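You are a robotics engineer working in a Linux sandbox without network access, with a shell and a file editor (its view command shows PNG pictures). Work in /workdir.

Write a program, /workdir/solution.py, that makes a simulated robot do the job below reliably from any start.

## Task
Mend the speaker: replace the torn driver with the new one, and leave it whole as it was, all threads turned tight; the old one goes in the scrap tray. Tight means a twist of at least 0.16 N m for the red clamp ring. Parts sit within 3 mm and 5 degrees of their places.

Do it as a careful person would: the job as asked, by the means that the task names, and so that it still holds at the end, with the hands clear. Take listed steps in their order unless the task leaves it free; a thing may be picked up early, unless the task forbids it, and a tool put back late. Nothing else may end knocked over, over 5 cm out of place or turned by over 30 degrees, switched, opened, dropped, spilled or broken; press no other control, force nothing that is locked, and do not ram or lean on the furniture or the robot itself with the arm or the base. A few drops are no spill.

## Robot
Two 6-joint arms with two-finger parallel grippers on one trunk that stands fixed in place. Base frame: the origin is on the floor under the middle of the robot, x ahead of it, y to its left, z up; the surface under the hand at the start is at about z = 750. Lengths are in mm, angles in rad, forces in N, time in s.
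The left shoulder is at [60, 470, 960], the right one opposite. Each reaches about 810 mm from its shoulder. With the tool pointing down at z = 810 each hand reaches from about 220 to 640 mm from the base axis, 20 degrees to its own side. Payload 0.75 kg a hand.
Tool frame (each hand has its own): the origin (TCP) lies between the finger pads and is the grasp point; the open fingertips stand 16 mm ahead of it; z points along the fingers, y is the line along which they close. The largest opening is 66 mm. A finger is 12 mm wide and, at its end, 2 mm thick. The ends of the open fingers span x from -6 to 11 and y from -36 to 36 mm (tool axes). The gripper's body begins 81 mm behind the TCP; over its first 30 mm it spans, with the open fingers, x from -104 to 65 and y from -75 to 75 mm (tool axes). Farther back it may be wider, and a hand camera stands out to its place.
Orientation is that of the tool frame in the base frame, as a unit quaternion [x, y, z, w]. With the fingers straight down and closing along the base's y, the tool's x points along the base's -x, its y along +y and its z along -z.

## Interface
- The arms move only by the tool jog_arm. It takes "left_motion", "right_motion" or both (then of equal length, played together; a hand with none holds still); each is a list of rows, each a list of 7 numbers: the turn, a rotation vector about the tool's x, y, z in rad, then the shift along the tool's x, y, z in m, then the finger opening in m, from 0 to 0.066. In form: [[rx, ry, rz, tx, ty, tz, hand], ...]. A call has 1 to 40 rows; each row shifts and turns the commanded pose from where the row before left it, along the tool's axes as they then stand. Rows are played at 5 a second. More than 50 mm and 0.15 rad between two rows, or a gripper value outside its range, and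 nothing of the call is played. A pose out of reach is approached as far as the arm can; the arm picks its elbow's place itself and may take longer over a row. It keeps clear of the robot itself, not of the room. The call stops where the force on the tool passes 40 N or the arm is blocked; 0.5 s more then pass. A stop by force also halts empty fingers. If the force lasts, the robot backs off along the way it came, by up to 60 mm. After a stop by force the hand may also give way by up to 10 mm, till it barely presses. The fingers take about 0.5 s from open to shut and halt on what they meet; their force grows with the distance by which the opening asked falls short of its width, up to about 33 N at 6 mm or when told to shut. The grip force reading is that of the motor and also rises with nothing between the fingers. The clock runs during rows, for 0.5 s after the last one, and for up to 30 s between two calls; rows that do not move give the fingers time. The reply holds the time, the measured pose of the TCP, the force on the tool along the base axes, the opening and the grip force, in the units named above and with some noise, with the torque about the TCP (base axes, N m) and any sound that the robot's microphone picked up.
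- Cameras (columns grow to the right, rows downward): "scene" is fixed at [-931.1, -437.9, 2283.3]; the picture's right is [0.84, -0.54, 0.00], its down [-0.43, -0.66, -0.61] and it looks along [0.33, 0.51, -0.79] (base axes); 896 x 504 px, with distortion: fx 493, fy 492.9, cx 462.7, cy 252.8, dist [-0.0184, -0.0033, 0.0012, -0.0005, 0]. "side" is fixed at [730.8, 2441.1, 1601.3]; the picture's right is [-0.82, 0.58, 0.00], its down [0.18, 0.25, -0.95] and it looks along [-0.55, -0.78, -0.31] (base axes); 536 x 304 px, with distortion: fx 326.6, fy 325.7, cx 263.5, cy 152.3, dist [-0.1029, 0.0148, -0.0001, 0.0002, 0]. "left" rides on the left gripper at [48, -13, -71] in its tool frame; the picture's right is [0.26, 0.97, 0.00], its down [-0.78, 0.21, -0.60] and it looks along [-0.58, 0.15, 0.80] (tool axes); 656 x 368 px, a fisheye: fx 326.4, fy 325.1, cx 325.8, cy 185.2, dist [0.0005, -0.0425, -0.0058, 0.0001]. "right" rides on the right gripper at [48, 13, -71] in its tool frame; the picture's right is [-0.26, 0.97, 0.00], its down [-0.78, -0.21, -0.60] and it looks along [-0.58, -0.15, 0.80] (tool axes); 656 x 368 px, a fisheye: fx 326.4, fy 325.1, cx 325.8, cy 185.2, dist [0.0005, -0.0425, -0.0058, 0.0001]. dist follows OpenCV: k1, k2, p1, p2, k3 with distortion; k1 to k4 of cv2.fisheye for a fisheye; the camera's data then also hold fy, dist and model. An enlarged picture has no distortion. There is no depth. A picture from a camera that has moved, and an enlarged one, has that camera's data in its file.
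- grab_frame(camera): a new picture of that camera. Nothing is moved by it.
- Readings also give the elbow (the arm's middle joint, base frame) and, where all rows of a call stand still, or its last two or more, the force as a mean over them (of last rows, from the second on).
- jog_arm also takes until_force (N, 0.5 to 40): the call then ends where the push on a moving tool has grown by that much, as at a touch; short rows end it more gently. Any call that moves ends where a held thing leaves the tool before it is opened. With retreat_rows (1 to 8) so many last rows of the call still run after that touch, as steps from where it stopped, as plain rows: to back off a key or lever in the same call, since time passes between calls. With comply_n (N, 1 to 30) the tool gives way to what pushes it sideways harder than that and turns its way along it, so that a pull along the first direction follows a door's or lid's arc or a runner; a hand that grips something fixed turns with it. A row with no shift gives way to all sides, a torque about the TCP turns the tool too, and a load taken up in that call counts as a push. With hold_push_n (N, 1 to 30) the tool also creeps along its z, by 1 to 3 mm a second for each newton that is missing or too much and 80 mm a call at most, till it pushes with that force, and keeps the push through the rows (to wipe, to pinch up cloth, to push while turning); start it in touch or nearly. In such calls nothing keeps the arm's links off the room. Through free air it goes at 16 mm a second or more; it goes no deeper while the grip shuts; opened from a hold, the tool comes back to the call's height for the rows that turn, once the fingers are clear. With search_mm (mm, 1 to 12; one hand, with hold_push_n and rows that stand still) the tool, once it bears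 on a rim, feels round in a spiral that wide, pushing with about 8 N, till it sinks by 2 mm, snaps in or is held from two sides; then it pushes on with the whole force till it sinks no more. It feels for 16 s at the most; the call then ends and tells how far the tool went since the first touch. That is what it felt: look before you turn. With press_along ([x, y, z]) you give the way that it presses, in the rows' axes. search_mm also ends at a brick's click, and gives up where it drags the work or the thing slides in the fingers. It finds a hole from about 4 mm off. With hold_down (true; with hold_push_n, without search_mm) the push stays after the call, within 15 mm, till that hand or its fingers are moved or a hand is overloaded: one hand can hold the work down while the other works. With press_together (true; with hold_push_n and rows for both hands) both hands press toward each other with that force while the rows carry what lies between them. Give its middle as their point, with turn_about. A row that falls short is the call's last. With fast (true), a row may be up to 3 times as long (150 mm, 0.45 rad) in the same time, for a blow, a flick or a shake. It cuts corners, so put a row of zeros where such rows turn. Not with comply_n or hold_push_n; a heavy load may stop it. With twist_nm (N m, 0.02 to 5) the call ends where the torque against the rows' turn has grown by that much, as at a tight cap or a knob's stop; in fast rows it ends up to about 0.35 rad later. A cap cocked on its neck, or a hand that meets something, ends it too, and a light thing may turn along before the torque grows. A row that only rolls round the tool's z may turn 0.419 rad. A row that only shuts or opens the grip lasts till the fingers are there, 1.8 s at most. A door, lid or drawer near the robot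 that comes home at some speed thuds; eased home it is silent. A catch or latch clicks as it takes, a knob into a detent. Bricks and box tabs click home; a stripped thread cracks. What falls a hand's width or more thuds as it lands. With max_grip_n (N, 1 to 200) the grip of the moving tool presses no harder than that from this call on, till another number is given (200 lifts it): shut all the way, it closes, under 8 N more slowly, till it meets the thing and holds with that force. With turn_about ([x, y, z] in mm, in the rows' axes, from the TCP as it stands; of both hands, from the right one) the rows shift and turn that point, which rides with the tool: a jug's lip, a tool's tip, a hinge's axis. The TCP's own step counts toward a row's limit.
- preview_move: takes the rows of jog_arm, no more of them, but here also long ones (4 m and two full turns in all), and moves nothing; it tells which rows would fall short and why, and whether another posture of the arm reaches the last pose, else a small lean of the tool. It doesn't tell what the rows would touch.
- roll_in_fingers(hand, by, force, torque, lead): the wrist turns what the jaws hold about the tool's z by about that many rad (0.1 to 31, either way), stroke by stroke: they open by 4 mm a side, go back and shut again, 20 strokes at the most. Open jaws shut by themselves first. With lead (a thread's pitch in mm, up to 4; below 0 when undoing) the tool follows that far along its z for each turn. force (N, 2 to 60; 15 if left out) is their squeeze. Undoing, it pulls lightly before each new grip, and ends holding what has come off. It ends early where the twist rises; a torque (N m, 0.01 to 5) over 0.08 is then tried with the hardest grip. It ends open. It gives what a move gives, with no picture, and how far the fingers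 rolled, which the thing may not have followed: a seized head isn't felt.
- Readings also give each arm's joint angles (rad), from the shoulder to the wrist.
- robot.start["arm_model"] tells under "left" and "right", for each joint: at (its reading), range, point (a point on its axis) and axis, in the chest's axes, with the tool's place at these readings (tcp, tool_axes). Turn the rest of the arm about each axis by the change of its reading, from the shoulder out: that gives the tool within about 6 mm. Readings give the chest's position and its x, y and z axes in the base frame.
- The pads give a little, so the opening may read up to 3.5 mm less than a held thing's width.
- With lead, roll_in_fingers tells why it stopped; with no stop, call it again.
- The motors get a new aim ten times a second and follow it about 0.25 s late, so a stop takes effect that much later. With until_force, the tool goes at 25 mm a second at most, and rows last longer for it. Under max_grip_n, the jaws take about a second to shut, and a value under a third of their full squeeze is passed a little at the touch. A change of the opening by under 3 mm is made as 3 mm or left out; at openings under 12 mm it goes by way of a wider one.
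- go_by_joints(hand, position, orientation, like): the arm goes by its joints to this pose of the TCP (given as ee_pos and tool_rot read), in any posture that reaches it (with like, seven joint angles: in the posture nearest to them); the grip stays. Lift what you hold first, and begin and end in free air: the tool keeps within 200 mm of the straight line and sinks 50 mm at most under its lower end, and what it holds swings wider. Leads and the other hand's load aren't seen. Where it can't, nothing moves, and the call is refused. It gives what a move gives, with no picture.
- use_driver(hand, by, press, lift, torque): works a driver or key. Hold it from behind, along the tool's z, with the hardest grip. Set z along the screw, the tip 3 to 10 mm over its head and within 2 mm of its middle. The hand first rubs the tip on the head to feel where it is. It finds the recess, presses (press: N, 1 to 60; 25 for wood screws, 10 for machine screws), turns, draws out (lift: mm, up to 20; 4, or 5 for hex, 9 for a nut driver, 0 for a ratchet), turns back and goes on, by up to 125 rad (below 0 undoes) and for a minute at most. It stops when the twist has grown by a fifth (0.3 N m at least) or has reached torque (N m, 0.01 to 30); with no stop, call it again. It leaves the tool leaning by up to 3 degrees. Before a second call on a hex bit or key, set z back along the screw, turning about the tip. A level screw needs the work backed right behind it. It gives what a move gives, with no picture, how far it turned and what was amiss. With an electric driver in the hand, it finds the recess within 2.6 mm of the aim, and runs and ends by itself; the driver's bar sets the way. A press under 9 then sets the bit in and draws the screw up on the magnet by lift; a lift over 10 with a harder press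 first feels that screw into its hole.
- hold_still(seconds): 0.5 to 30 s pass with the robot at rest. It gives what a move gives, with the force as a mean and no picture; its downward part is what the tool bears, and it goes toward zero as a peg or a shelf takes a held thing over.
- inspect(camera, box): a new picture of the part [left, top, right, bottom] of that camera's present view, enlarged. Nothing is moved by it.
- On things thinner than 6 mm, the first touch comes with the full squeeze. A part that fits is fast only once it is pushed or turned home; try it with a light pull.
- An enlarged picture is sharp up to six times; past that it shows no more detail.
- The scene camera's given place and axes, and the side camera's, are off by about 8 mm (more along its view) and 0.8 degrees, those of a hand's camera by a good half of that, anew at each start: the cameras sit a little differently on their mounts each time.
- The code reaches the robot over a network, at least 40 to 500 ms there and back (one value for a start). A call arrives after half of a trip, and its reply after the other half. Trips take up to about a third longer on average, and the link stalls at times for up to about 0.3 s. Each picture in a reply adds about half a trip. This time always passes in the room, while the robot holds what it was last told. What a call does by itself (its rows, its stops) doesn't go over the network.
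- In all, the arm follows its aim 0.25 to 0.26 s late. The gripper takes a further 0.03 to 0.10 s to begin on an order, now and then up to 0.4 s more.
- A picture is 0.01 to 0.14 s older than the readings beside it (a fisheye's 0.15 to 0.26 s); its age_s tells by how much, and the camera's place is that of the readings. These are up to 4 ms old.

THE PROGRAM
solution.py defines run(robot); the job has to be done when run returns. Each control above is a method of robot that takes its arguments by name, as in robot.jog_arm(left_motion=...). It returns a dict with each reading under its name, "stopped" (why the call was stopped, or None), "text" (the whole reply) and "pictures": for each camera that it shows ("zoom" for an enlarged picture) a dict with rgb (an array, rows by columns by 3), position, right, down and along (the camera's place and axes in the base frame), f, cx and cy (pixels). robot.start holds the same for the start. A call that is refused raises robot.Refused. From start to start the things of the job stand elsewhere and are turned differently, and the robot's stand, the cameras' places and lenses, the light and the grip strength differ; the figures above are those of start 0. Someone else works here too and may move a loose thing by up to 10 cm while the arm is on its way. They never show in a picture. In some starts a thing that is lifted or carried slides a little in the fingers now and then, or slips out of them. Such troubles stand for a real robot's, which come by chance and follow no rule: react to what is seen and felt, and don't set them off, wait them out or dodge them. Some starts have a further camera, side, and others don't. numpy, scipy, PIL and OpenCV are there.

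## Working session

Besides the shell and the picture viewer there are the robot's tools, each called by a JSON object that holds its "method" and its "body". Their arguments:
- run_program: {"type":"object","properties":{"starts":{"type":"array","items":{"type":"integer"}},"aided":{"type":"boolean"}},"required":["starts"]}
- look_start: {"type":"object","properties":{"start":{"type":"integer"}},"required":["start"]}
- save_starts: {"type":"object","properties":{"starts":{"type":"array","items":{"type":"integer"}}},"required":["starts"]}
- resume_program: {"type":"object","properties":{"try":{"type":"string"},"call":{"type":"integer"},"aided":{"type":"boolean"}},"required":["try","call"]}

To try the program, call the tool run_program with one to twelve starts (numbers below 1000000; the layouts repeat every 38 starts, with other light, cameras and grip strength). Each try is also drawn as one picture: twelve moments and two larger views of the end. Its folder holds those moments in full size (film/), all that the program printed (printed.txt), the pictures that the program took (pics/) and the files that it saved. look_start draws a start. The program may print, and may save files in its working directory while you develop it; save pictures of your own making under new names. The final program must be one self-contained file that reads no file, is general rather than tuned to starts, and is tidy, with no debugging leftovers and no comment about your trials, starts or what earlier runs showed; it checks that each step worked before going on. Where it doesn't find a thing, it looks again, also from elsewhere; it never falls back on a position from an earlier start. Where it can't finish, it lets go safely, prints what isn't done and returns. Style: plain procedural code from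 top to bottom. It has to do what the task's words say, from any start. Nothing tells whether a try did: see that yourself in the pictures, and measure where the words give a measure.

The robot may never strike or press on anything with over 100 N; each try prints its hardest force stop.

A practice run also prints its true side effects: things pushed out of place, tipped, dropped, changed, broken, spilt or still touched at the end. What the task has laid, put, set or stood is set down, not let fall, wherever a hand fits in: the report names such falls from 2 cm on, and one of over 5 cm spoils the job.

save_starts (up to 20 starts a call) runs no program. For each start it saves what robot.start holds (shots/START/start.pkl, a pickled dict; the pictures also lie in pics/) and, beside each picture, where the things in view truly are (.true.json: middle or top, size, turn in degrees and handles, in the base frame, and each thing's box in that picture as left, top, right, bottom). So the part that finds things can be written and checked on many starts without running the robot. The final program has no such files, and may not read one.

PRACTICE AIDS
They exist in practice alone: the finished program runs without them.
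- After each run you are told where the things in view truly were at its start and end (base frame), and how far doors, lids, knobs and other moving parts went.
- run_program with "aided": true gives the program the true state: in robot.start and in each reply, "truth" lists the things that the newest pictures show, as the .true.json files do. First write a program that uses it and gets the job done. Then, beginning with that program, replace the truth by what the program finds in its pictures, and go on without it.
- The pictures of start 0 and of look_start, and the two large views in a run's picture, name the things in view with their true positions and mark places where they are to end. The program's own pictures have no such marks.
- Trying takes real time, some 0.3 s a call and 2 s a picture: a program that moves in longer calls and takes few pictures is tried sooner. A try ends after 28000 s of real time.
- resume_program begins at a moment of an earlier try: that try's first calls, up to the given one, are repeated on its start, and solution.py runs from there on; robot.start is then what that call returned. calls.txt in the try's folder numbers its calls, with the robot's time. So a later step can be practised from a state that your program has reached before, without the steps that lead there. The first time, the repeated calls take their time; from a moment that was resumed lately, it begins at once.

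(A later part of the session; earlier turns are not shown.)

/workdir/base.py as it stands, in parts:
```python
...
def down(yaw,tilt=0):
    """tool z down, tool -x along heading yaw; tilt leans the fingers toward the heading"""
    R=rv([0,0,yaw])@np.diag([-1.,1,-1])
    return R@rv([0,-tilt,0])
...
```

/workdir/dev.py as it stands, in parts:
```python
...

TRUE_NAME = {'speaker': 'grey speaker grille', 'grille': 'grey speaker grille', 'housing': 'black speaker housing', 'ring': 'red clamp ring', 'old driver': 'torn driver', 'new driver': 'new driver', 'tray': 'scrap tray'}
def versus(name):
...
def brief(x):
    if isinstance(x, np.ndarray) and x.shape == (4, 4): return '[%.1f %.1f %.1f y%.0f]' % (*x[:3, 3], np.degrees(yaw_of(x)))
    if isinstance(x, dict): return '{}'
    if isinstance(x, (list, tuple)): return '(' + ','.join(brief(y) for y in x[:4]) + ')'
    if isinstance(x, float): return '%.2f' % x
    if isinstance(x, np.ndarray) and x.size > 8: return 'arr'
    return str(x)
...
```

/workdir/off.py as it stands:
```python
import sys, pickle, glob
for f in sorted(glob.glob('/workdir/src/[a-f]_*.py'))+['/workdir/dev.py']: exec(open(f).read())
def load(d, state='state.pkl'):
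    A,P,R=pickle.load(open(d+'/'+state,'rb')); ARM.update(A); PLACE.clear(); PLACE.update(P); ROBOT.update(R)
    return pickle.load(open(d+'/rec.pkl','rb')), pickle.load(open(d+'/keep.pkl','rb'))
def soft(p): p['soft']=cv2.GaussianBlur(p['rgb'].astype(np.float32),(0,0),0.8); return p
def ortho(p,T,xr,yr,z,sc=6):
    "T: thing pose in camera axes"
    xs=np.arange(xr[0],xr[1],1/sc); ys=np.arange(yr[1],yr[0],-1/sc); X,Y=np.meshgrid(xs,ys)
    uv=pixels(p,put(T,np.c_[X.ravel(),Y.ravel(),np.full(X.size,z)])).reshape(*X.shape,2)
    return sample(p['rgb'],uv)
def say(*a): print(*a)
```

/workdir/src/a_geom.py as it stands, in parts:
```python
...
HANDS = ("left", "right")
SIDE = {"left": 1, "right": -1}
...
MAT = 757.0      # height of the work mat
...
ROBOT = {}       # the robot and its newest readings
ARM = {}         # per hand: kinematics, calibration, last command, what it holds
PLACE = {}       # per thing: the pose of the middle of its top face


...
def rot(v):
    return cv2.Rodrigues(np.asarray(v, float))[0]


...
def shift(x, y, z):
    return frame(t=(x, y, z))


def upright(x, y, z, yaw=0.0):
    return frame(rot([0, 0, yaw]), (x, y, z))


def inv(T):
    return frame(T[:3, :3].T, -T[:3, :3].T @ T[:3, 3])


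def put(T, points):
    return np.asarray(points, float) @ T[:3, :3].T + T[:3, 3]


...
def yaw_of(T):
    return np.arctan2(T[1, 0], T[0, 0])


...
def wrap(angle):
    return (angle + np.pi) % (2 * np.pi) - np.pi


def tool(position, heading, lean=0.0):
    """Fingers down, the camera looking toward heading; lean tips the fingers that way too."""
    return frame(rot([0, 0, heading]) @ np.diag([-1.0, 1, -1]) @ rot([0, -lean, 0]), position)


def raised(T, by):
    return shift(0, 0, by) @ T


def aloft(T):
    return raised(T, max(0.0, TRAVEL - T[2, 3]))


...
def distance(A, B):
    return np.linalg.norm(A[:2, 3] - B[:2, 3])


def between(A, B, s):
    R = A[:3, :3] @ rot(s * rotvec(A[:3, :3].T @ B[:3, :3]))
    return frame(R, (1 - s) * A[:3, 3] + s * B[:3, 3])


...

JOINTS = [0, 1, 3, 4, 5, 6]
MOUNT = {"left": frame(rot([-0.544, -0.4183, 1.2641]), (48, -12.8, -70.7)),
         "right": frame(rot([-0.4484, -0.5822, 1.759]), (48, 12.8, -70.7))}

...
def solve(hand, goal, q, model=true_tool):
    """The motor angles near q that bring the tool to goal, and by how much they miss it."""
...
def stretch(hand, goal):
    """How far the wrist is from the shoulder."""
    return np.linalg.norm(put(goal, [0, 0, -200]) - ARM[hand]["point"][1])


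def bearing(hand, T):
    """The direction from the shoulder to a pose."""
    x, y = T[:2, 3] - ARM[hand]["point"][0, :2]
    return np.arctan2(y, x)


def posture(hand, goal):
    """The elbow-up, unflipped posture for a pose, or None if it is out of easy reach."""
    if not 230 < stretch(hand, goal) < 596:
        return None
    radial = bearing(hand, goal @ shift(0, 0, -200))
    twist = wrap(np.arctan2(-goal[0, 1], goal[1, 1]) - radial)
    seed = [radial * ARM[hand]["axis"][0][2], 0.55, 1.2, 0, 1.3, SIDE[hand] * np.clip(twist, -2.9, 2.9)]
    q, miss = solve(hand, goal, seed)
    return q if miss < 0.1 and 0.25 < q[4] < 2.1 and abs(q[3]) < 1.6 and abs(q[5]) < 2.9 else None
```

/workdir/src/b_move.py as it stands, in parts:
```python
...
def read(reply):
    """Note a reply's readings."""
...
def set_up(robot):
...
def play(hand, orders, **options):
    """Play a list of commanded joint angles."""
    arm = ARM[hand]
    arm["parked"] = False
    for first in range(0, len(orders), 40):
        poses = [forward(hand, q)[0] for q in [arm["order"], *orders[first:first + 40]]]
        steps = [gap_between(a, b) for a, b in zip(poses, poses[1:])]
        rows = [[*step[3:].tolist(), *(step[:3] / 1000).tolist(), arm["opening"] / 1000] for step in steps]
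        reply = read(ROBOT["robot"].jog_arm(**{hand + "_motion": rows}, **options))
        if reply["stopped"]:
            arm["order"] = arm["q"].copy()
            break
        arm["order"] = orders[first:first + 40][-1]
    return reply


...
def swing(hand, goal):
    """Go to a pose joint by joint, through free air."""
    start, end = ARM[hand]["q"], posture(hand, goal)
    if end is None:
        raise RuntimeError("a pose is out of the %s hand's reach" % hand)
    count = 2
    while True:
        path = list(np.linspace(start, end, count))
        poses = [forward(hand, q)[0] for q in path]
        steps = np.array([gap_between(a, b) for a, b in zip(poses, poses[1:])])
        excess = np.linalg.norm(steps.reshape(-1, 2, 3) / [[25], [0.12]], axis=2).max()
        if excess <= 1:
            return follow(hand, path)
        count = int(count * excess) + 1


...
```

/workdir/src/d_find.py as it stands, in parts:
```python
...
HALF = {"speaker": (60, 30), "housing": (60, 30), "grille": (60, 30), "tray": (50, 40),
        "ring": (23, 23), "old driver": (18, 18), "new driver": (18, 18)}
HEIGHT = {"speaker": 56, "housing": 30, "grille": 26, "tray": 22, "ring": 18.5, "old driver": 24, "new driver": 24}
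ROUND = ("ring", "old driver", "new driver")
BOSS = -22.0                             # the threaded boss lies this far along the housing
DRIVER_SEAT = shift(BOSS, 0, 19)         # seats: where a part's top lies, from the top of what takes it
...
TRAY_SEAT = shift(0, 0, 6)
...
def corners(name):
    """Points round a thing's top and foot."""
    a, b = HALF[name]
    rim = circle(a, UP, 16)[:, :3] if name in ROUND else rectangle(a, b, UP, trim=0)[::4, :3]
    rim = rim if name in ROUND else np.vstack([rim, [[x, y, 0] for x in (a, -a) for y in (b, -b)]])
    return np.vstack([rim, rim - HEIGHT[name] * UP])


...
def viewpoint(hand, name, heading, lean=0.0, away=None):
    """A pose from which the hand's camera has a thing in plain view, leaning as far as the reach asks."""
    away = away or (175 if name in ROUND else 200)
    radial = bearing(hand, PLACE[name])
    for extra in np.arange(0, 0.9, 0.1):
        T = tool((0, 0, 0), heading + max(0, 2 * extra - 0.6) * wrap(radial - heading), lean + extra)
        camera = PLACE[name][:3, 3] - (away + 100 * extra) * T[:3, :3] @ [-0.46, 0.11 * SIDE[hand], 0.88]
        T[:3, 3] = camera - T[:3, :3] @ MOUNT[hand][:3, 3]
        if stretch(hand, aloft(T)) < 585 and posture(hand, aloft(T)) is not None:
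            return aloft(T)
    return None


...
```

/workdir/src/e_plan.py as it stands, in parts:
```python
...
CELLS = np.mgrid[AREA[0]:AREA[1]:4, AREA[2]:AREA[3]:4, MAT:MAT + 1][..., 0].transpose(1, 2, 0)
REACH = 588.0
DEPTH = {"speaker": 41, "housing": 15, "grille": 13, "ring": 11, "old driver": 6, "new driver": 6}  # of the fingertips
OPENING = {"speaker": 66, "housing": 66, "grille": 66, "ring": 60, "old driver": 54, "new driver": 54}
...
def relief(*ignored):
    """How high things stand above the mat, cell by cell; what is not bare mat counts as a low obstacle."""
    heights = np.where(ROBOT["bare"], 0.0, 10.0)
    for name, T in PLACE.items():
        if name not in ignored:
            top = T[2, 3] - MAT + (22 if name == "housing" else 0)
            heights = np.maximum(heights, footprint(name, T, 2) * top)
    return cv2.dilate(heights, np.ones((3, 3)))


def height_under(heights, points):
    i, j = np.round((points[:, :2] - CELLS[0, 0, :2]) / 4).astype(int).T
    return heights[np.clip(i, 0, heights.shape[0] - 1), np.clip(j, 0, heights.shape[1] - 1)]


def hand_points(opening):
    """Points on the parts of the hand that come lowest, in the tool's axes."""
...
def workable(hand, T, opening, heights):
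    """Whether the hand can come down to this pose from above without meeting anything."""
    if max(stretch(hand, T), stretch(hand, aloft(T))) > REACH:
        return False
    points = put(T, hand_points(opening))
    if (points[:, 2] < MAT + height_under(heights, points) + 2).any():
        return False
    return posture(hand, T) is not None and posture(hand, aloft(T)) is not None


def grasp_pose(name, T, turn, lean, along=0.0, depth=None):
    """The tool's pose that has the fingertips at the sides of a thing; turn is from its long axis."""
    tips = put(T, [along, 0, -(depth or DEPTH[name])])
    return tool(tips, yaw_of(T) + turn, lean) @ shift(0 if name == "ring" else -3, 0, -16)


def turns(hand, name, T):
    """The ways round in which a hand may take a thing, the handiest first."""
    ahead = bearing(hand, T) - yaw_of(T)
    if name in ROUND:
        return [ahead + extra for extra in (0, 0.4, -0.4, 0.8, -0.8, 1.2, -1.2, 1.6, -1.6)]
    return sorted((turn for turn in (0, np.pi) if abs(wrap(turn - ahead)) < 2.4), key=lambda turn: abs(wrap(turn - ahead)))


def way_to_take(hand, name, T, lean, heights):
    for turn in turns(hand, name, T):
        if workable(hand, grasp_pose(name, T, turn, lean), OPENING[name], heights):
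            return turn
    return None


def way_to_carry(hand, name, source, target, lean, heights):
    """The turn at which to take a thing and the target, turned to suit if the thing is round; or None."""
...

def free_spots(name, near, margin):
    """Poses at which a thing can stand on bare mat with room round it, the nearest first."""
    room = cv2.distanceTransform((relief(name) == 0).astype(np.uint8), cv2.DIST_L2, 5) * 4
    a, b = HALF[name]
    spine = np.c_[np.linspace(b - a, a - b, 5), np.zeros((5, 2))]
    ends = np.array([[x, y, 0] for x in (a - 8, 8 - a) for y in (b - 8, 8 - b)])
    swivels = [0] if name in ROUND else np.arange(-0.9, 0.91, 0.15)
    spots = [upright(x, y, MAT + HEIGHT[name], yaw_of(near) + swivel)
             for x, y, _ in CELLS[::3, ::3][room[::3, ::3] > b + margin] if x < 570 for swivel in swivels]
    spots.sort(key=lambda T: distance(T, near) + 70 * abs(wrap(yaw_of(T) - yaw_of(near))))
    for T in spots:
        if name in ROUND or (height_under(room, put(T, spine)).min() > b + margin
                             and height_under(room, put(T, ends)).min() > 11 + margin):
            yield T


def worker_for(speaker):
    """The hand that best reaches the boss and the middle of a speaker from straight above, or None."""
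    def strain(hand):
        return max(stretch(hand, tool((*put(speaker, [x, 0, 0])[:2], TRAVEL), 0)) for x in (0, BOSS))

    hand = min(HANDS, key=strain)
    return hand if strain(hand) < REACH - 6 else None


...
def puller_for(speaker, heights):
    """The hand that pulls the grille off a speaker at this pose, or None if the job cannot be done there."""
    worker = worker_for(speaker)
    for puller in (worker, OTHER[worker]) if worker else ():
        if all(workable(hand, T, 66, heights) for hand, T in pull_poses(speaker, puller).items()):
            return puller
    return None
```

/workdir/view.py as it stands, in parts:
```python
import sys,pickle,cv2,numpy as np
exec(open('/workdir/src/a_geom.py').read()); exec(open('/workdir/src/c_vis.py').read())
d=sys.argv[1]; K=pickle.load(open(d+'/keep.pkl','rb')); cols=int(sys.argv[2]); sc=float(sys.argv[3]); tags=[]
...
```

View /tmp/m.png

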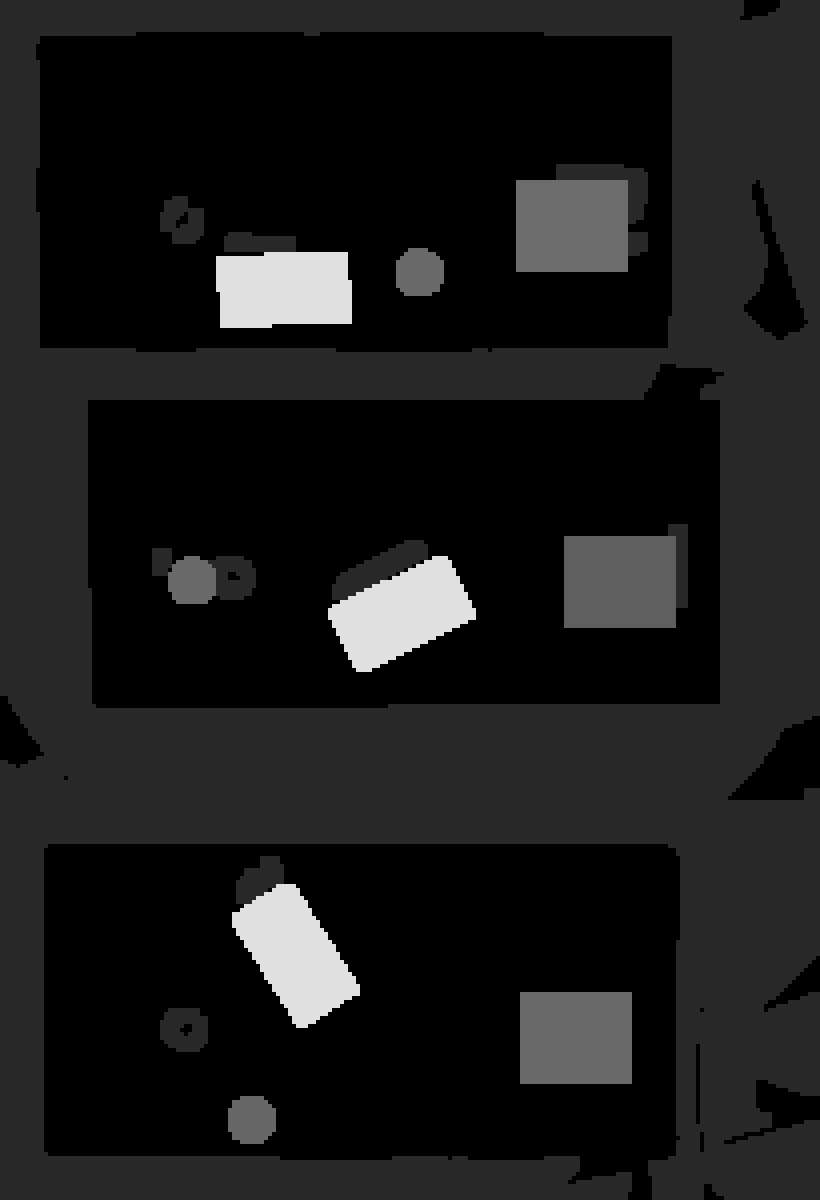

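```bash
cd /workdir; python - <<'EOF'
s=open('src/a_geom.py').read()
s=s.replace('''PLACE = {}       # per thing: the pose of the middle of its top face
''','''PLACE = {}       # per standing thing: the pose of the middle of its top face


class Mishap(Exception):
    """A step did not work out; it is tried anew after another look."""
''')
open('src/a_geom.py','w').write(s)
s=open('src/b_move.py').read()
s=s.replace('''        if reply["stopped"]:
            arm["order"] = arm["q"].copy()
            break
        arm["order"] = orders[first:first + 40][-1]
    return reply
''','''        arm["order"] = arm["q"].copy() if reply["stopped"] else orders[first:first + 40][-1]
        if arm["holds"] and arm["width"] < WIDTH[arm["holds"]] - 5:
            raise Mishap("the %s slipped out of the fingers" % arm["holds"])
        if reply["stopped"]:
            break
    return reply
''')
s=s.replace('''        raise RuntimeError("a pose is out of the %s hand's reach" % hand)''','''        raise Mishap("a pose is out of the %s hand's reach" % hand)''')
open('src/b_move.py','w').write(s)
s=open('src/d_find.py').read()
s=s.replace('''ROUND = (''','''WIDTH = {"speaker": 59.5, "housing": 59.5, "grille": 59, "ring": 44, "old driver": 34.5, "new driver": 34.5}  # as gripped
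ROUND = (''')
open('src/d_find.py','w').write(s)
s=open('src/e_plan.py').read()
s=s.replace('''DEPTH = {"speaker": 41, "housing": 15, "grille": 13, "ring": 11, "old driver": 6, "new driver": 6}''','''LEANS = (0.0, 0.3, 0.6)
DEPTH = {"speaker": 35, "housing": 10, "grille": 13, "ring": 11, "old driver": 6.5, "new driver": 6.5}''')
s=s.replace("(0, 0.4, -0.4, 0.8, -0.8, 1.2, -1.2, 1.6, -1.6)","(0, 0.4, -0.4, 0.8, -0.8, 1.2, -1.2)")
s=s.replace('''def free_spots(''','''def direct_leg(name, source, target, leans, heights):
    """How one hand brings a thing from source to target: (hand, lean, turn, target), or None."""
    for lean in leans:
        for hand in sorted(HANDS, key=lambda hand: stretch(hand, tool(target[:3, 3], 0))):
            way = way_to_carry(hand, name, source, target, lean, heights)
            if way:
                return (hand, lean, *way)
    return None


def next_leg(name, target, leans, host=None):
    """The first leg of a thing's way to a target, and whether it is the last; else it ends on the bare mat."""
    source, heights = PLACE[name], relief(name, host)
    first_leans = LEANS if source[2, 3] < MAT + HEIGHT[name] + 10 else LEANS[:1]
    leg = direct_leg(name, source, target, [lean for lean in leans if lean in first_leans], heights)
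    if leg:
        return leg, True
    for spot in free_spots(name, between(source, target, 0.5)):
        leg = direct_leg(name, spot, target, leans, heights) and direct_leg(name, source, spot, first_leans, heights)
        if leg:
            return leg, False
    raise RuntimeError("no hand can bring the %s to its place" % name)


def free_spots(''')
a=s.index('def free_spots('); b=s.index('def worker_for')
s=s[:a]+'''def free_spots(name, near):
    """Poses at which a thing can stand on bare mat: the roomy ones first, and of these the nearest."""
    room = cv2.distanceTransform((relief(name) == 0).astype(np.uint8), cv2.DIST_L2, 5) * 4
    a, b = HALF[name]
    spine = np.c_[np.linspace(b - a, a - b, 5), np.zeros((5, 2))]
    ends = np.array([[x, y, 0] for x in (a - 8, 8 - a) for y in (b - 8, 8 - b)])
    swivels = [0] if name in ROUND else np.arange(-1.2, 1.21, 0.15)
    spots = []
    for x, y, _ in CELLS[::3, ::3][(room[::3, ::3] > b + 6) & (CELLS[::3, ::3, 0] < 570)]:
        for swivel in swivels:
            T = upright(x, y, MAT + HEIGHT[name], yaw_of(near) + swivel)
            margin = height_under(room, put(T, spine)).min() - b
            margin = margin if name in ROUND else min(margin, height_under(room, put(T, ends)).min() - 11)
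            if margin > 6:
                spots.append((distance(T, near) + 70 * abs(swivel) + 6 * max(0, 25 - margin), T))
    return [T for _, T in sorted(spots, key=lambda spot: spot[0])]


'''+s[b:]
s=s.replace('''def worker_for(speaker):
    """The hand that best reaches the boss and the middle of a speaker from straight above, or None."""''','''def worker_for(speaker, spare=0):
    """The hand that best reaches the boss and the middle of a speaker from straight above, or None."""''')
s=s.replace("return hand if strain(hand) < REACH - 6 else None","return hand if strain(hand) < REACH - spare else None")
s=s.replace("worker = worker_for(speaker)\n","worker = worker_for(speaker, 10)\n")
s+='''

def work_spot():
    """The nearest pose at which the speaker can be mended, with some allowance for setting it down."""
    heights = relief("speaker")
    for spot in free_spots("speaker", PLACE["speaker"]):
        if all(puller_for(spot @ upright(x, y, 0, turn), heights) for x, y, turn in ((0, 0, 0), (4, 4, 0.05), (-4, -4, -0.05))):
            return spot
    raise RuntimeError("there is no room to work on the speaker")
'''
open('src/e_plan.py','w').write(s)
EOF
cat > /tmp/plan.py <<'EOF'
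exec(open('/workdir/off.py').read())
import json,time
say=lambda *a:None
for s in range(38):
    st=pickle.load(open('shots/%d/start.pkl'%s,'rb'))
    class R: start=st
    set_up(R)
    tr={}
    for f in glob.glob('shots/%d/pics/*.true.json'%s):
        j=json.load(open(f)); j=j if isinstance(j,list) else j.get('things',j)
        for t in j: tr[t['name']]=t
    if s==0: print(tr.keys(), tr.get('leaflet'), tr['teal kit board'])
    g=lambda n,z: upright(*tr[n]['centre'][:2],z,np.radians(tr[n]['yaw']))
    PLACE.update({'speaker':g('grey speaker grille',813),'new driver':g('new driver',781),'tray':g('scrap tray',779)})
    B=g('teal kit board',757); x,y=np.abs(put(inv(B),CELLS)[...,:2]).transpose(2,0,1)
    ROBOT['bare']=(x<318)&(y<158)&(np.hypot(*(CELLS[...,:2]-B[:2,3]-[-20,160]).transpose(2,0,1))>21)
    t0=time.time(); S=PLACE['speaker']; out=[brief(S)]
    try:
        if not puller_for(S,relief('speaker')):
            W=work_spot(); leg,last=next_leg('speaker',W,LEANS); out+=['MOVE %.0f %.0f'%(distance(S,W),np.degrees(wrap(yaw_of(W)-yaw_of(S)))),leg[:2],last]; PLACE['speaker']=W
        out+=['puller',puller_for(PLACE['speaker'],relief('speaker')),'worker',worker_for(PLACE['speaker'])]
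        H=PLACE['housing']=raised(PLACE.pop('speaker'),-26); PLACE['old driver']=H@DRIVER_SEAT
        for n,T,ls,host in (('old driver',PLACE['tray']@TRAY_SEAT,LEANS,'housing'),('new driver',H@DRIVER_SEAT,LEANS[:1],'housing')):
            for k in range(3):
                leg,last=next_leg(n,T,ls,host); out+=[n[:3],leg[0][0],leg[1]]; PLACE[n]=leg[3]
                if last: break
    except RuntimeError as e: out+=['ERR',e]
    print(s,*out,'%.1fs'%(time.time()-t0))
EOF
python /tmp/plan.py
```

```text
Still running in the background as job /tmp/bash_jobs.1000/d91c7638bb91 (pid 3114).
```

```bash
cat /tmp/bash_jobs.1000/d91c7638bb91/stdout /tmp/bash_jobs.1000/d91c7638bb91/stderr; top -bn1 | head -12; kill -- -$(cat /tmp/bash_jobs.1000/d91c7638bb91/pid)
```

```text
top - 14:18:00 up  1:53,  0 users,  load average: 1.00, 0.89, 0.54
Tasks: 82 total, 2 running, 80 sleep, 0 d-sleep, 0 stopped, 0 zombie
%Cpu(s): 51.2 us,  2.4 sy,  0.0 ni, 46.3 id,  0.0 wa,  0.0 hi,  0.0 si,  0.0 st 
MiB Mem :   3984.7 total,   3566.4 free,    427.4 used,    211.4 buff/cache     
MiB Swap:      0.0 total,      0.0 free,      0.0 used.   3557.3 avail Mem 

  PID USER      PR  NI    VIRT    RES    SHR S  %CPU  %MEM     TIME+ COMMAND
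 3118 agent     20   0  519748 133904  46704 R  99.0   3.3   9:46.55 python3.13
    1 root      10 -10   65928  13444  10072 S   0.0   0.3   0:28.90 process_a+
    2 root      20   0       0      0      0 S   0.0   0.0   0:00.00 kthreadd
    3 root      20   0       0      0      0 S   0.0   0.0   0:00.00 pool_work+
    4 root       0 -20       0      0      0 I   0.0   0.0   0:00.00 kworker/R+
```

```bash
cd /workdir; python - <<'EOF'
s=open('src/a_geom.py').read()
a=s.index('def posture(')
s=s[:a]+'''def easy(hand, goal):
    """Whether a pose lies well within reach, with the wrist bent and not wound up."""
    length = stretch(hand, goal)
    if not 240 < length < REACH:
        return False
    wrist = goal @ shift(0, 0, -200)
    slope = np.arcsin((wrist[2, 3] - ARM[hand]["point"][1, 2]) / length) - np.arccos(length / SPAN)
    _, across, along = goal[:3, :3].T @ rot([0, 0, bearing(hand, wrist)]) @ rot([0, -slope, 0])
    hinge = np.cross([1, 0, 0], along)
    hinge /= np.linalg.norm(hinge) + 1e-9
    return 0.33 < np.arccos(along[0]) < 2.0 and hinge[1] > 0 and hinge @ across > -0.9


def posture(hand, goal):
    """The elbow-up, unflipped posture for a pose, or None if there is none."""
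    radial = bearing(hand, goal @ shift(0, 0, -200))
    twist = wrap(np.arctan2(-goal[0, 1], goal[1, 1]) - radial)
    seed = [radial * ARM[hand]["axis"][0][2], 0.55, 1.2, 0, 1.3, SIDE[hand] * np.clip(twist, -2.9, 2.9)]
    q, miss = solve(hand, goal, seed)
    return q if miss < 0.1 and q[4] > 0.15 and abs(q[3]) < 2 else None
'''
s=s.replace('''JOINTS = [0, 1, 3, 4, 5, 6]
''','''JOINTS = [0, 1, 3, 4, 5, 6]
SPAN, REACH = 606.0, 588.0   # from shoulder to wrist: with the arm straight, and at most in work
''')
open('src/a_geom.py','w').write(s)
s=open('src/d_find.py').read()
s=s.replace("if stretch(hand, aloft(T)) < 585 and posture(hand, aloft(T)) is not None:","if easy(hand, aloft(T)):")
open('src/d_find.py','w').write(s)
s=open('src/e_plan.py').read()
s=s.replace("REACH = 588.0\n","")
s=s.replace('''    if max(stretch(hand, T), stretch(hand, aloft(T))) > REACH:
        return False
    points = put(T, hand_points(opening))
    if (points[:, 2] < MAT + height_under(heights, points) + 2).any():
        return False
    return posture(hand, T) is not None and posture(hand, aloft(T)) is not None
''','''    if not (easy(hand, T) and easy(hand, aloft(T))):
        return False
    points = put(T, hand_points(opening))
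    return (points[:, 2] > MAT + height_under(heights, points) + 2).all()
''')
s=s.replace('''    i, j = np.round((points[:, :2] - CELLS[0, 0, :2]) / 4).astype(int).T
    return heights[np.clip(i, 0, heights.shape[0] - 1), np.clip(j, 0, heights.shape[1] - 1)]''','''    cells = np.clip(np.round((points[..., :2] - CELLS[0, 0, :2]) / 4).astype(int), 0, np.array(heights.shape) - 1)
    return heights[cells[..., 0], cells[..., 1]]''')
a=s.index('def free_spots('); b=s.index('def worker_for')
s=s[:a]+'''def free_spots(name, near):
    """Poses at which a thing can stand on bare mat: the roomy ones first, and of these the nearest."""
    room = cv2.distanceTransform((relief(name) == 0).astype(np.uint8), cv2.DIST_L2, 5) * 4
    middles = CELLS[:80:3, ::3].reshape(-1, 3)
    a, b = HALF[name]
    core = corners(name) * [1 - 8 / a, 1 - 8 / b, 0]
    core = np.vstack([core, core / 2])
    spots = []
    for swivel in [0] if name in ROUND else np.arange(-1.2, 1.21, 0.15):
        yaw = yaw_of(near) + swivel
        margin = height_under(room, middles[:, None] + put(upright(0, 0, 0, yaw), core)).min(1) - 8
        cost = np.linalg.norm(middles[:, :2] - near[:2, 3], axis=1) + 70 * abs(swivel) + 6 * np.maximum(0, 25 - margin)
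        spots += [(c, x, y, yaw) for c, (x, y, _) in zip(cost[margin > 6], middles[margin > 6])]
    for _, x, y, yaw in sorted(spots):
        yield upright(x, y, MAT + HEIGHT[name], yaw)


'''+s[b:]
open('src/e_plan.py','w').write(s)
EOF
cat > /tmp/t.py <<'EOF'
exec(open('/workdir/off.py').read())
import time
class R: start=pickle.load(open('shots/0/start.pkl','rb'))
set_up(R); rng=np.random.default_rng(0); print(ARM['left']['point'], ARM['left']['range'])
for h in HANDS:
    Q=[];bad=0;n=0
    for k in range(3000):
        T=tool((rng.uniform(280,600),rng.uniform(-350,350),rng.uniform(780,1000)),rng.uniform(-np.pi,np.pi),rng.choice([0,.3,.6,.85]))
        if easy(h,T):
            n+=1;q=posture(h,T)
            if q is None: bad+=1
            else: Q.append(q)
    print(h,n,bad,np.min(Q,0),np.max(Q,0))
EOF
timeout 200 python /tmp/t.py; timeout 300 python -u /tmp/plan.py
```

```text
[[  60.   470.   912. ]
 [  60.   470.   960. ]
 [ 141.3  368.5 1236.8]
 [ 265.6  213.5 1214.3]
 [ 327.8  136.  1203.1]
 [ 326.9  136.9 1098.3]] [[-3.05  3.05]
 [-1.82  1.22]
 [ 0.03  3.11]
 [-3.05  3.05]
 [-1.83  2.2 ]
 [-3.05  3.05]]
left 971 0 [-0.06 -0.27  0.68 -1.51  0.33 -2.68] [1.39 1.19 2.48 1.56 1.98 2.69]
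right 954 0 [-0.   -0.52  0.68 -1.48  0.31 -2.69] [1.37 1.15 2.5  1.58 1.99 2.68]
dict_keys(['black speaker housing', 'new driver', 'grey speaker grille', 'scrap', 'teal kit board', 'scrap tray']) None {'name': 'teal kit board', 'centre': [448.0, -5.0, 758.0], 'size': [640.0, 320.0, 16.0], 'yaw': -90.0, 'tilt': 0, 'foot_top_z': [750.0, 766.0], 'box': [-12, -96, 489, 260]}
0 [356.0 71.0 813.0 y-88] puller left worker left ERR no hand can bring the old driver to its place 14.5s
1 [426.0 -55.0 813.0 y-96] MOVE 12 -0 ('right', 0.0) True puller right worker right ERR no hand can bring the old driver to its place 14.6s
2 [510.0 167.0 813.0 y-112] MOVE 40 -0 ('left', 0.0) True puller left worker left ERR no hand can bring the old driver to its place 14.4s
3 [444.0 24.0 813.0 y-120] MOVE 33 26 ('left', 0.3) True puller left worker left ERR no hand can bring the old driver to its place 15.2s
4 [360.0 -32.0 813.0 y-134] MOVE 4 43 ('right', 0.0) True puller right worker right ERR no hand can bring the old driver to its place 9.5s
5 [437.0 -46.0 813.0 y-64] MOVE 19 -17 ('right', 0.0) True puller right worker right ERR no hand can bring the old driver to its place 5.2s
6 [407.0 -76.0 813.0 y-43] MOVE 1 9 ('right', 0.0) True puller right worker right ERR no hand can bring the old driver to its place 7.0s
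7 [403.0 -94.0 813.0 y-144] MOVE 18 43 ('right', 0.0) True puller right worker right ERR no hand can bring the old driver to its place 9.1s
8 [450.0 -74.0 813.0 y-118] MOVE 8 26 ('right', 0.0) True puller right worker right ERR no hand can bring the old driver to its place 7.7s
9 [512.0 148.0 813.0 y-114] MOVE 22 -0 ('left', 0.0) True puller left worker left ERR no hand can bring the old driver to its place 10.1s
10 [458.0 -81.0 813.0 y-83] MOVE 17 -0 ('right', 0.0) True puller right worker right ERR no hand can bring the old driver to its place 13.0s
11 [449.0 76.0 813.0 y-142] MOVE 59 -9 ('left', 0.0) True puller left worker left ERR no hand can bring the old driver to its place 8.5s
12 [493.0 68.0 813.0 y-147] MOVE 48 26 ('left', 0.3) True puller right worker left ERR no hand can bring the old driver to its place 12.8s
13 [494.0 101.0 813.0 y-125] MOVE 16 -0 ('left', 0.0) True puller right worker left ERR no hand can bring the old driver to its place 9.6s
14 [454.0 36.0 813.0 y-124] MOVE 37 26 ('left', 0.3) True puller left worker left ERR no hand can bring the old driver to its place 11.7s
15 [388.0 -17.0 813.0 y-113] MOVE 13 17 ('right', 0.0) True puller right worker right ERR no hand can bring the old driver to its place 10.4s
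16 [355.0 -15.0 813.0 y-121] MOVE 3 26 ('right', 0.0) True puller right worker right ERR no hand can bring the old driver to its place 8.3s
17 [360.0 -42.0 813.0 y-117] MOVE 3 26 ('right', 0.0) True puller right worker right ERR no hand can bring the old driver to its place 7.2s
18 [388.0 45.0 813.0 y-71] MOVE 6 -9 ('left', 0.0) True puller left worker left ERR no hand can bring the old driver to its place 9.8s
19 [393.0 69.0 813.0 y-125] MOVE 17 -26 ('left', 0.0) True puller left worker left ERR no hand can bring the old driver to its place 11.6s
20 [469.0 -47.0 813.0 y-126] MOVE 43 34 ('right', 0.3) True puller right worker right ERR no hand can bring the old driver to its place 11.7s
21 [464.0 77.0 813.0 y-49] MOVE 40 -34 ('left', 0.0) True puller left worker left ERR no hand can bring the old driver to its place 8.8s
22 [413.0 30.0 813.0 y-80] puller left worker left ERR no hand can bring the old driver to its place 7.7s
23 [421.0 -69.0 813.0 y-137] MOVE 6 34 ('right', 0.0) True puller right worker right ERR no hand can bring the old driver to its place 9.1s
24 [380.0 -92.0 813.0 y-43] puller left worker right ERR no hand can bring the old driver to its place 7.0s
25 [454.0 -31.0 813.0 y-38] MOVE 58 -0 ('left', 0.6) True puller right worker right ERR no hand can bring the old driver to its place 10.9s
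26 [524.0 143.0 813.0 y-126] MOVE 27 9 ('left', 0.0) True puller left worker left ERR no hand can bring the old driver to its place 6.8s
27 [488.0 190.0 813.0 y-72] MOVE 64 -43 ('left', 0.0) True puller left worker left ERR no hand can bring the old driver to its place 8.9s
28 [412.0 12.0 813.0 y-72] MOVE 42 -9 ('left', 0.3) True puller left worker left ERR no hand can bring the old driver to its place 7.0s
29 [512.0 94.0 813.0 y-116] MOVE 31 -0 ('left', 0.3) True puller right worker left ERR no hand can bring the old driver to its place 7.6s
```

```bash
cd /workdir; python - <<'EOF'
s=open('src/e_plan.py').read()
a=s.index('def way_to_take('); b=s.index('def free_spots(')
s=s[:a]+'''def on_mat(name, T):
    return T[2, 3] < MAT + HEIGHT[name] + 3.5


def ways_to_take(hand, name, T, lean, heights):
    """The turns at which a hand can take or leave a thing at this pose; a seat has room round it."""
    return [turn for turn in turns(hand, name, T)
            if workable(hand, grasp_pose(name, T, turn, lean), OPENING[name], heights * on_mat(name, T))]


def direct_leg(name, source, target, leans, heights):
    """How one hand brings a thing from source to target: (hand, lean, turn, target), or None."""
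    for lean in leans:
        for hand in sorted(HANDS, key=lambda hand: stretch(hand, tool(target[:3, 3], 0))):
            ends = ways_to_take(hand, name, target, lean, heights)
            for turn in ways_to_take(hand, name, source, lean, heights) if ends else ():
                if name in ROUND:
                    return hand, lean, turn, target @ upright(0, 0, 0, ends[0] - turn)
                if turn in ends:
                    return hand, lean, turn, target
    return None


def next_leg(name, target, leans):
    """The first leg of a thing's way to a target, and whether it is the last; else it ends on the bare mat."""
    source, heights = PLACE[name], relief(name)
    first_leans = LEANS if on_mat(name, source) else LEANS[:1]
    leg = direct_leg(name, source, target, [lean for lean in leans if lean in first_leans], heights)
    if leg:
        return leg, True
    for spot in free_spots(name, between(source, target, 0.5)):
        leg = direct_leg(name, spot, target, leans, heights) and direct_leg(name, source, spot, first_leans, heights)
        if leg:
            return leg, False
    raise RuntimeError("no hand can bring the %s to its place" % name)


'''+s[b:]
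s=s.replace('''top = T[2, 3] - MAT + (22 if name == "housing" else 0)''','''top = T[2, 3] - MAT + (22 if name == "housing" else 0)''')
open('src/e_plan.py','w').write(s)
s=open('/tmp/plan.py').read()
s=s.replace("next_leg(n,T,ls,host)","next_leg(n,T,ls)")
open('/tmp/plan.py','w').write(s)
EOF
timeout 400 python -u /tmp/plan.py
```

```text
dict_keys(['black speaker housing', 'new driver', 'grey speaker grille', 'scrap', 'teal kit board', 'scrap tray']) None {'name': 'teal kit board', 'centre': [448.0, -5.0, 758.0], 'size': [640.0, 320.0, 16.0], 'yaw': -90.0, 'tilt': 0, 'foot_top_z': [750.0, 766.0], 'box': [-12, -96, 489, 260]}
0 [356.0 71.0 813.0 y-88] puller left worker left old l 0.0 old r 0.6 new r 0.0 new l 0.0 1.7s
1 [426.0 -55.0 813.0 y-96] MOVE 12 -0 ('right', 0.0) True puller right worker right old r 0.0 new l 0.0 new r 0.0 0.7s
2 [510.0 167.0 813.0 y-112] MOVE 40 -0 ('left', 0.0) True puller left worker left old l 0.0 old r 0.3 new l 0.0 1.9s
3 [444.0 24.0 813.0 y-120] MOVE 33 26 ('left', 0.3) True puller left worker left old l 0.0 old r 0.0 new l 0.0 3.3s
4 [360.0 -32.0 813.0 y-134] MOVE 4 43 ('right', 0.0) True puller right worker right old r 0.0 new l 0.0 0.8s
5 [437.0 -46.0 813.0 y-64] MOVE 19 -17 ('right', 0.0) True puller right worker right old r 0.0 new l 0.6 new r 0.0 4.2s
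6 [407.0 -76.0 813.0 y-43] MOVE 1 9 ('right', 0.0) True puller right worker right old r 0.0 new l 0.0 new r 0.0 0.8s
7 [403.0 -94.0 813.0 y-144] MOVE 18 43 ('right', 0.0) True puller right worker right old r 0.0 new l 0.0 new r 0.0 1.1s
8 [450.0 -74.0 813.0 y-118] MOVE 8 26 ('right', 0.0) True puller right worker right old r 0.0 new l 0.0 new r 0.0 0.7s
9 [512.0 148.0 813.0 y-114] MOVE 22 -0 ('left', 0.0) True puller left worker left old l 0.0 old r 0.3 new l 0.0 3.1s
10 [458.0 -81.0 813.0 y-83] MOVE 17 -0 ('right', 0.0) True puller right worker right old r 0.0 new l 0.0 new r 0.0 1.1s
11 [449.0 76.0 813.0 y-142] MOVE 59 -9 ('left', 0.0) True puller left worker left old l 0.0 old r 0.0 new l 0.0 4.1s
12 [493.0 68.0 813.0 y-147] MOVE 48 26 ('left', 0.3) True puller right worker left old l 0.0 old r 0.3 new l 0.0 2.7s
13 [494.0 101.0 813.0 y-125] MOVE 16 -0 ('left', 0.0) True puller right worker left old l 0.0 old r 0.3 new l 0.0 2.6s
14 [454.0 36.0 813.0 y-124] MOVE 37 26 ('left', 0.3) True puller left worker left old l 0.0 old r 0.0 new l 0.0 2.5s
15 [388.0 -17.0 813.0 y-113] MOVE 13 17 ('right', 0.0) True puller right worker right old r 0.0 new l 0.0 0.7s
16 [355.0 -15.0 813.0 y-121] MOVE 3 26 ('right', 0.0) True puller right worker right old r 0.0 new l 0.0 0.6s
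17 [360.0 -42.0 813.0 y-117] MOVE 3 26 ('right', 0.0) True puller right worker right old r 0.0 new l 0.0 0.5s
18 [388.0 45.0 813.0 y-71] MOVE 6 -9 ('left', 0.0) True puller left worker left old l 0.0 old r 0.0 new l 0.0 2.2s
19 [393.0 69.0 813.0 y-125] MOVE 17 -26 ('left', 0.0) True puller left worker left old l 0.0 old r 0.0 new r 0.0 new l 0.0 3.9s
20 [469.0 -47.0 813.0 y-126] MOVE 43 34 ('right', 0.3) True puller right worker right old r 0.0 new l 0.0 new r 0.0 1.2s
21 [464.0 77.0 813.0 y-49] MOVE 40 -34 ('left', 0.0) True puller left worker left old l 0.0 old r 0.0 new r 0.0 new l 0.0 2.0s
22 [413.0 30.0 813.0 y-80] puller left worker left old l 0.0 old r 0.0 new l 0.0 1.4s
23 [421.0 -69.0 813.0 y-137] MOVE 6 34 ('right', 0.0) True puller right worker right old r 0.0 new l 0.0 new r 0.0 0.7s
24 [380.0 -92.0 813.0 y-43] puller left worker right old r 0.0 new l 0.3 new r 0.0 0.1s
25 [454.0 -31.0 813.0 y-38] MOVE 58 -0 ('left', 0.6) True puller right worker right old r 0.0 new l 0.0 new r 0.0 0.7s
26 [524.0 143.0 813.0 y-126] MOVE 27 9 ('left', 0.0) True puller left worker left old l 0.0 old r 0.3 new l 0.0 2.2s
27 [488.0 190.0 813.0 y-72] MOVE 64 -43 ('left', 0.0) True puller left worker left old l 0.0 old r 0.3 new l 0.0 1.4s
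28 [412.0 12.0 813.0 y-72] MOVE 42 -9 ('left', 0.3) True puller left worker left old l 0.0 old r 0.6 new l 0.0 4.1s
29 [512.0 94.0 813.0 y-116] MOVE 31 -0 ('left', 0.3) True puller right worker left old l 0.0 old r 0.3 new l 0.0 1.1s
30 [471.0 -95.0 813.0 y-99] MOVE 18 -0 ('right', 0.0) True puller right worker right old r 0.0 new r 0.3 new r 0.0 0.4s
31 [406.0 28.0 813.0 y-101] puller right worker left old l 0.0 old r 0.3 new l 0.0 2.1s
32 [485.0 57.0 813.0 y-59] MOVE 68 -17 ('left', 0.3) True puller left worker left old l 0.0 old r 0.0 new l 0.0 1.1s
33 [405.0 -137.0 813.0 y-116] MOVE 1 17 ('right', 0.0) True puller right worker right old r 0.0 new r 0.0 0.4s
34 [523.0 91.0 813.0 y-70] MOVE 43 -43 ('left', 0.3) True puller left worker left old l 0.0 old r 0.3 new l 0.0 1.4s
35 [398.0 -58.0 813.0 y-52] MOVE 7 17 ('right', 0.0) True puller right worker right old r 0.0 new l 0.0 new r 0.0 0.6s
36 [515.0 106.0 813.0 y-109] MOVE 26 -0 ('left', 0.3) True puller left worker left old l 0.0 old r 0.3 new l 0.0 1.2s
37 [449.0 26.0 813.0 y-96] MOVE 43 -0 ('left', 0.3) True puller left worker left old l 0.0 old r 0.0 new l 0.0 1.3s
```

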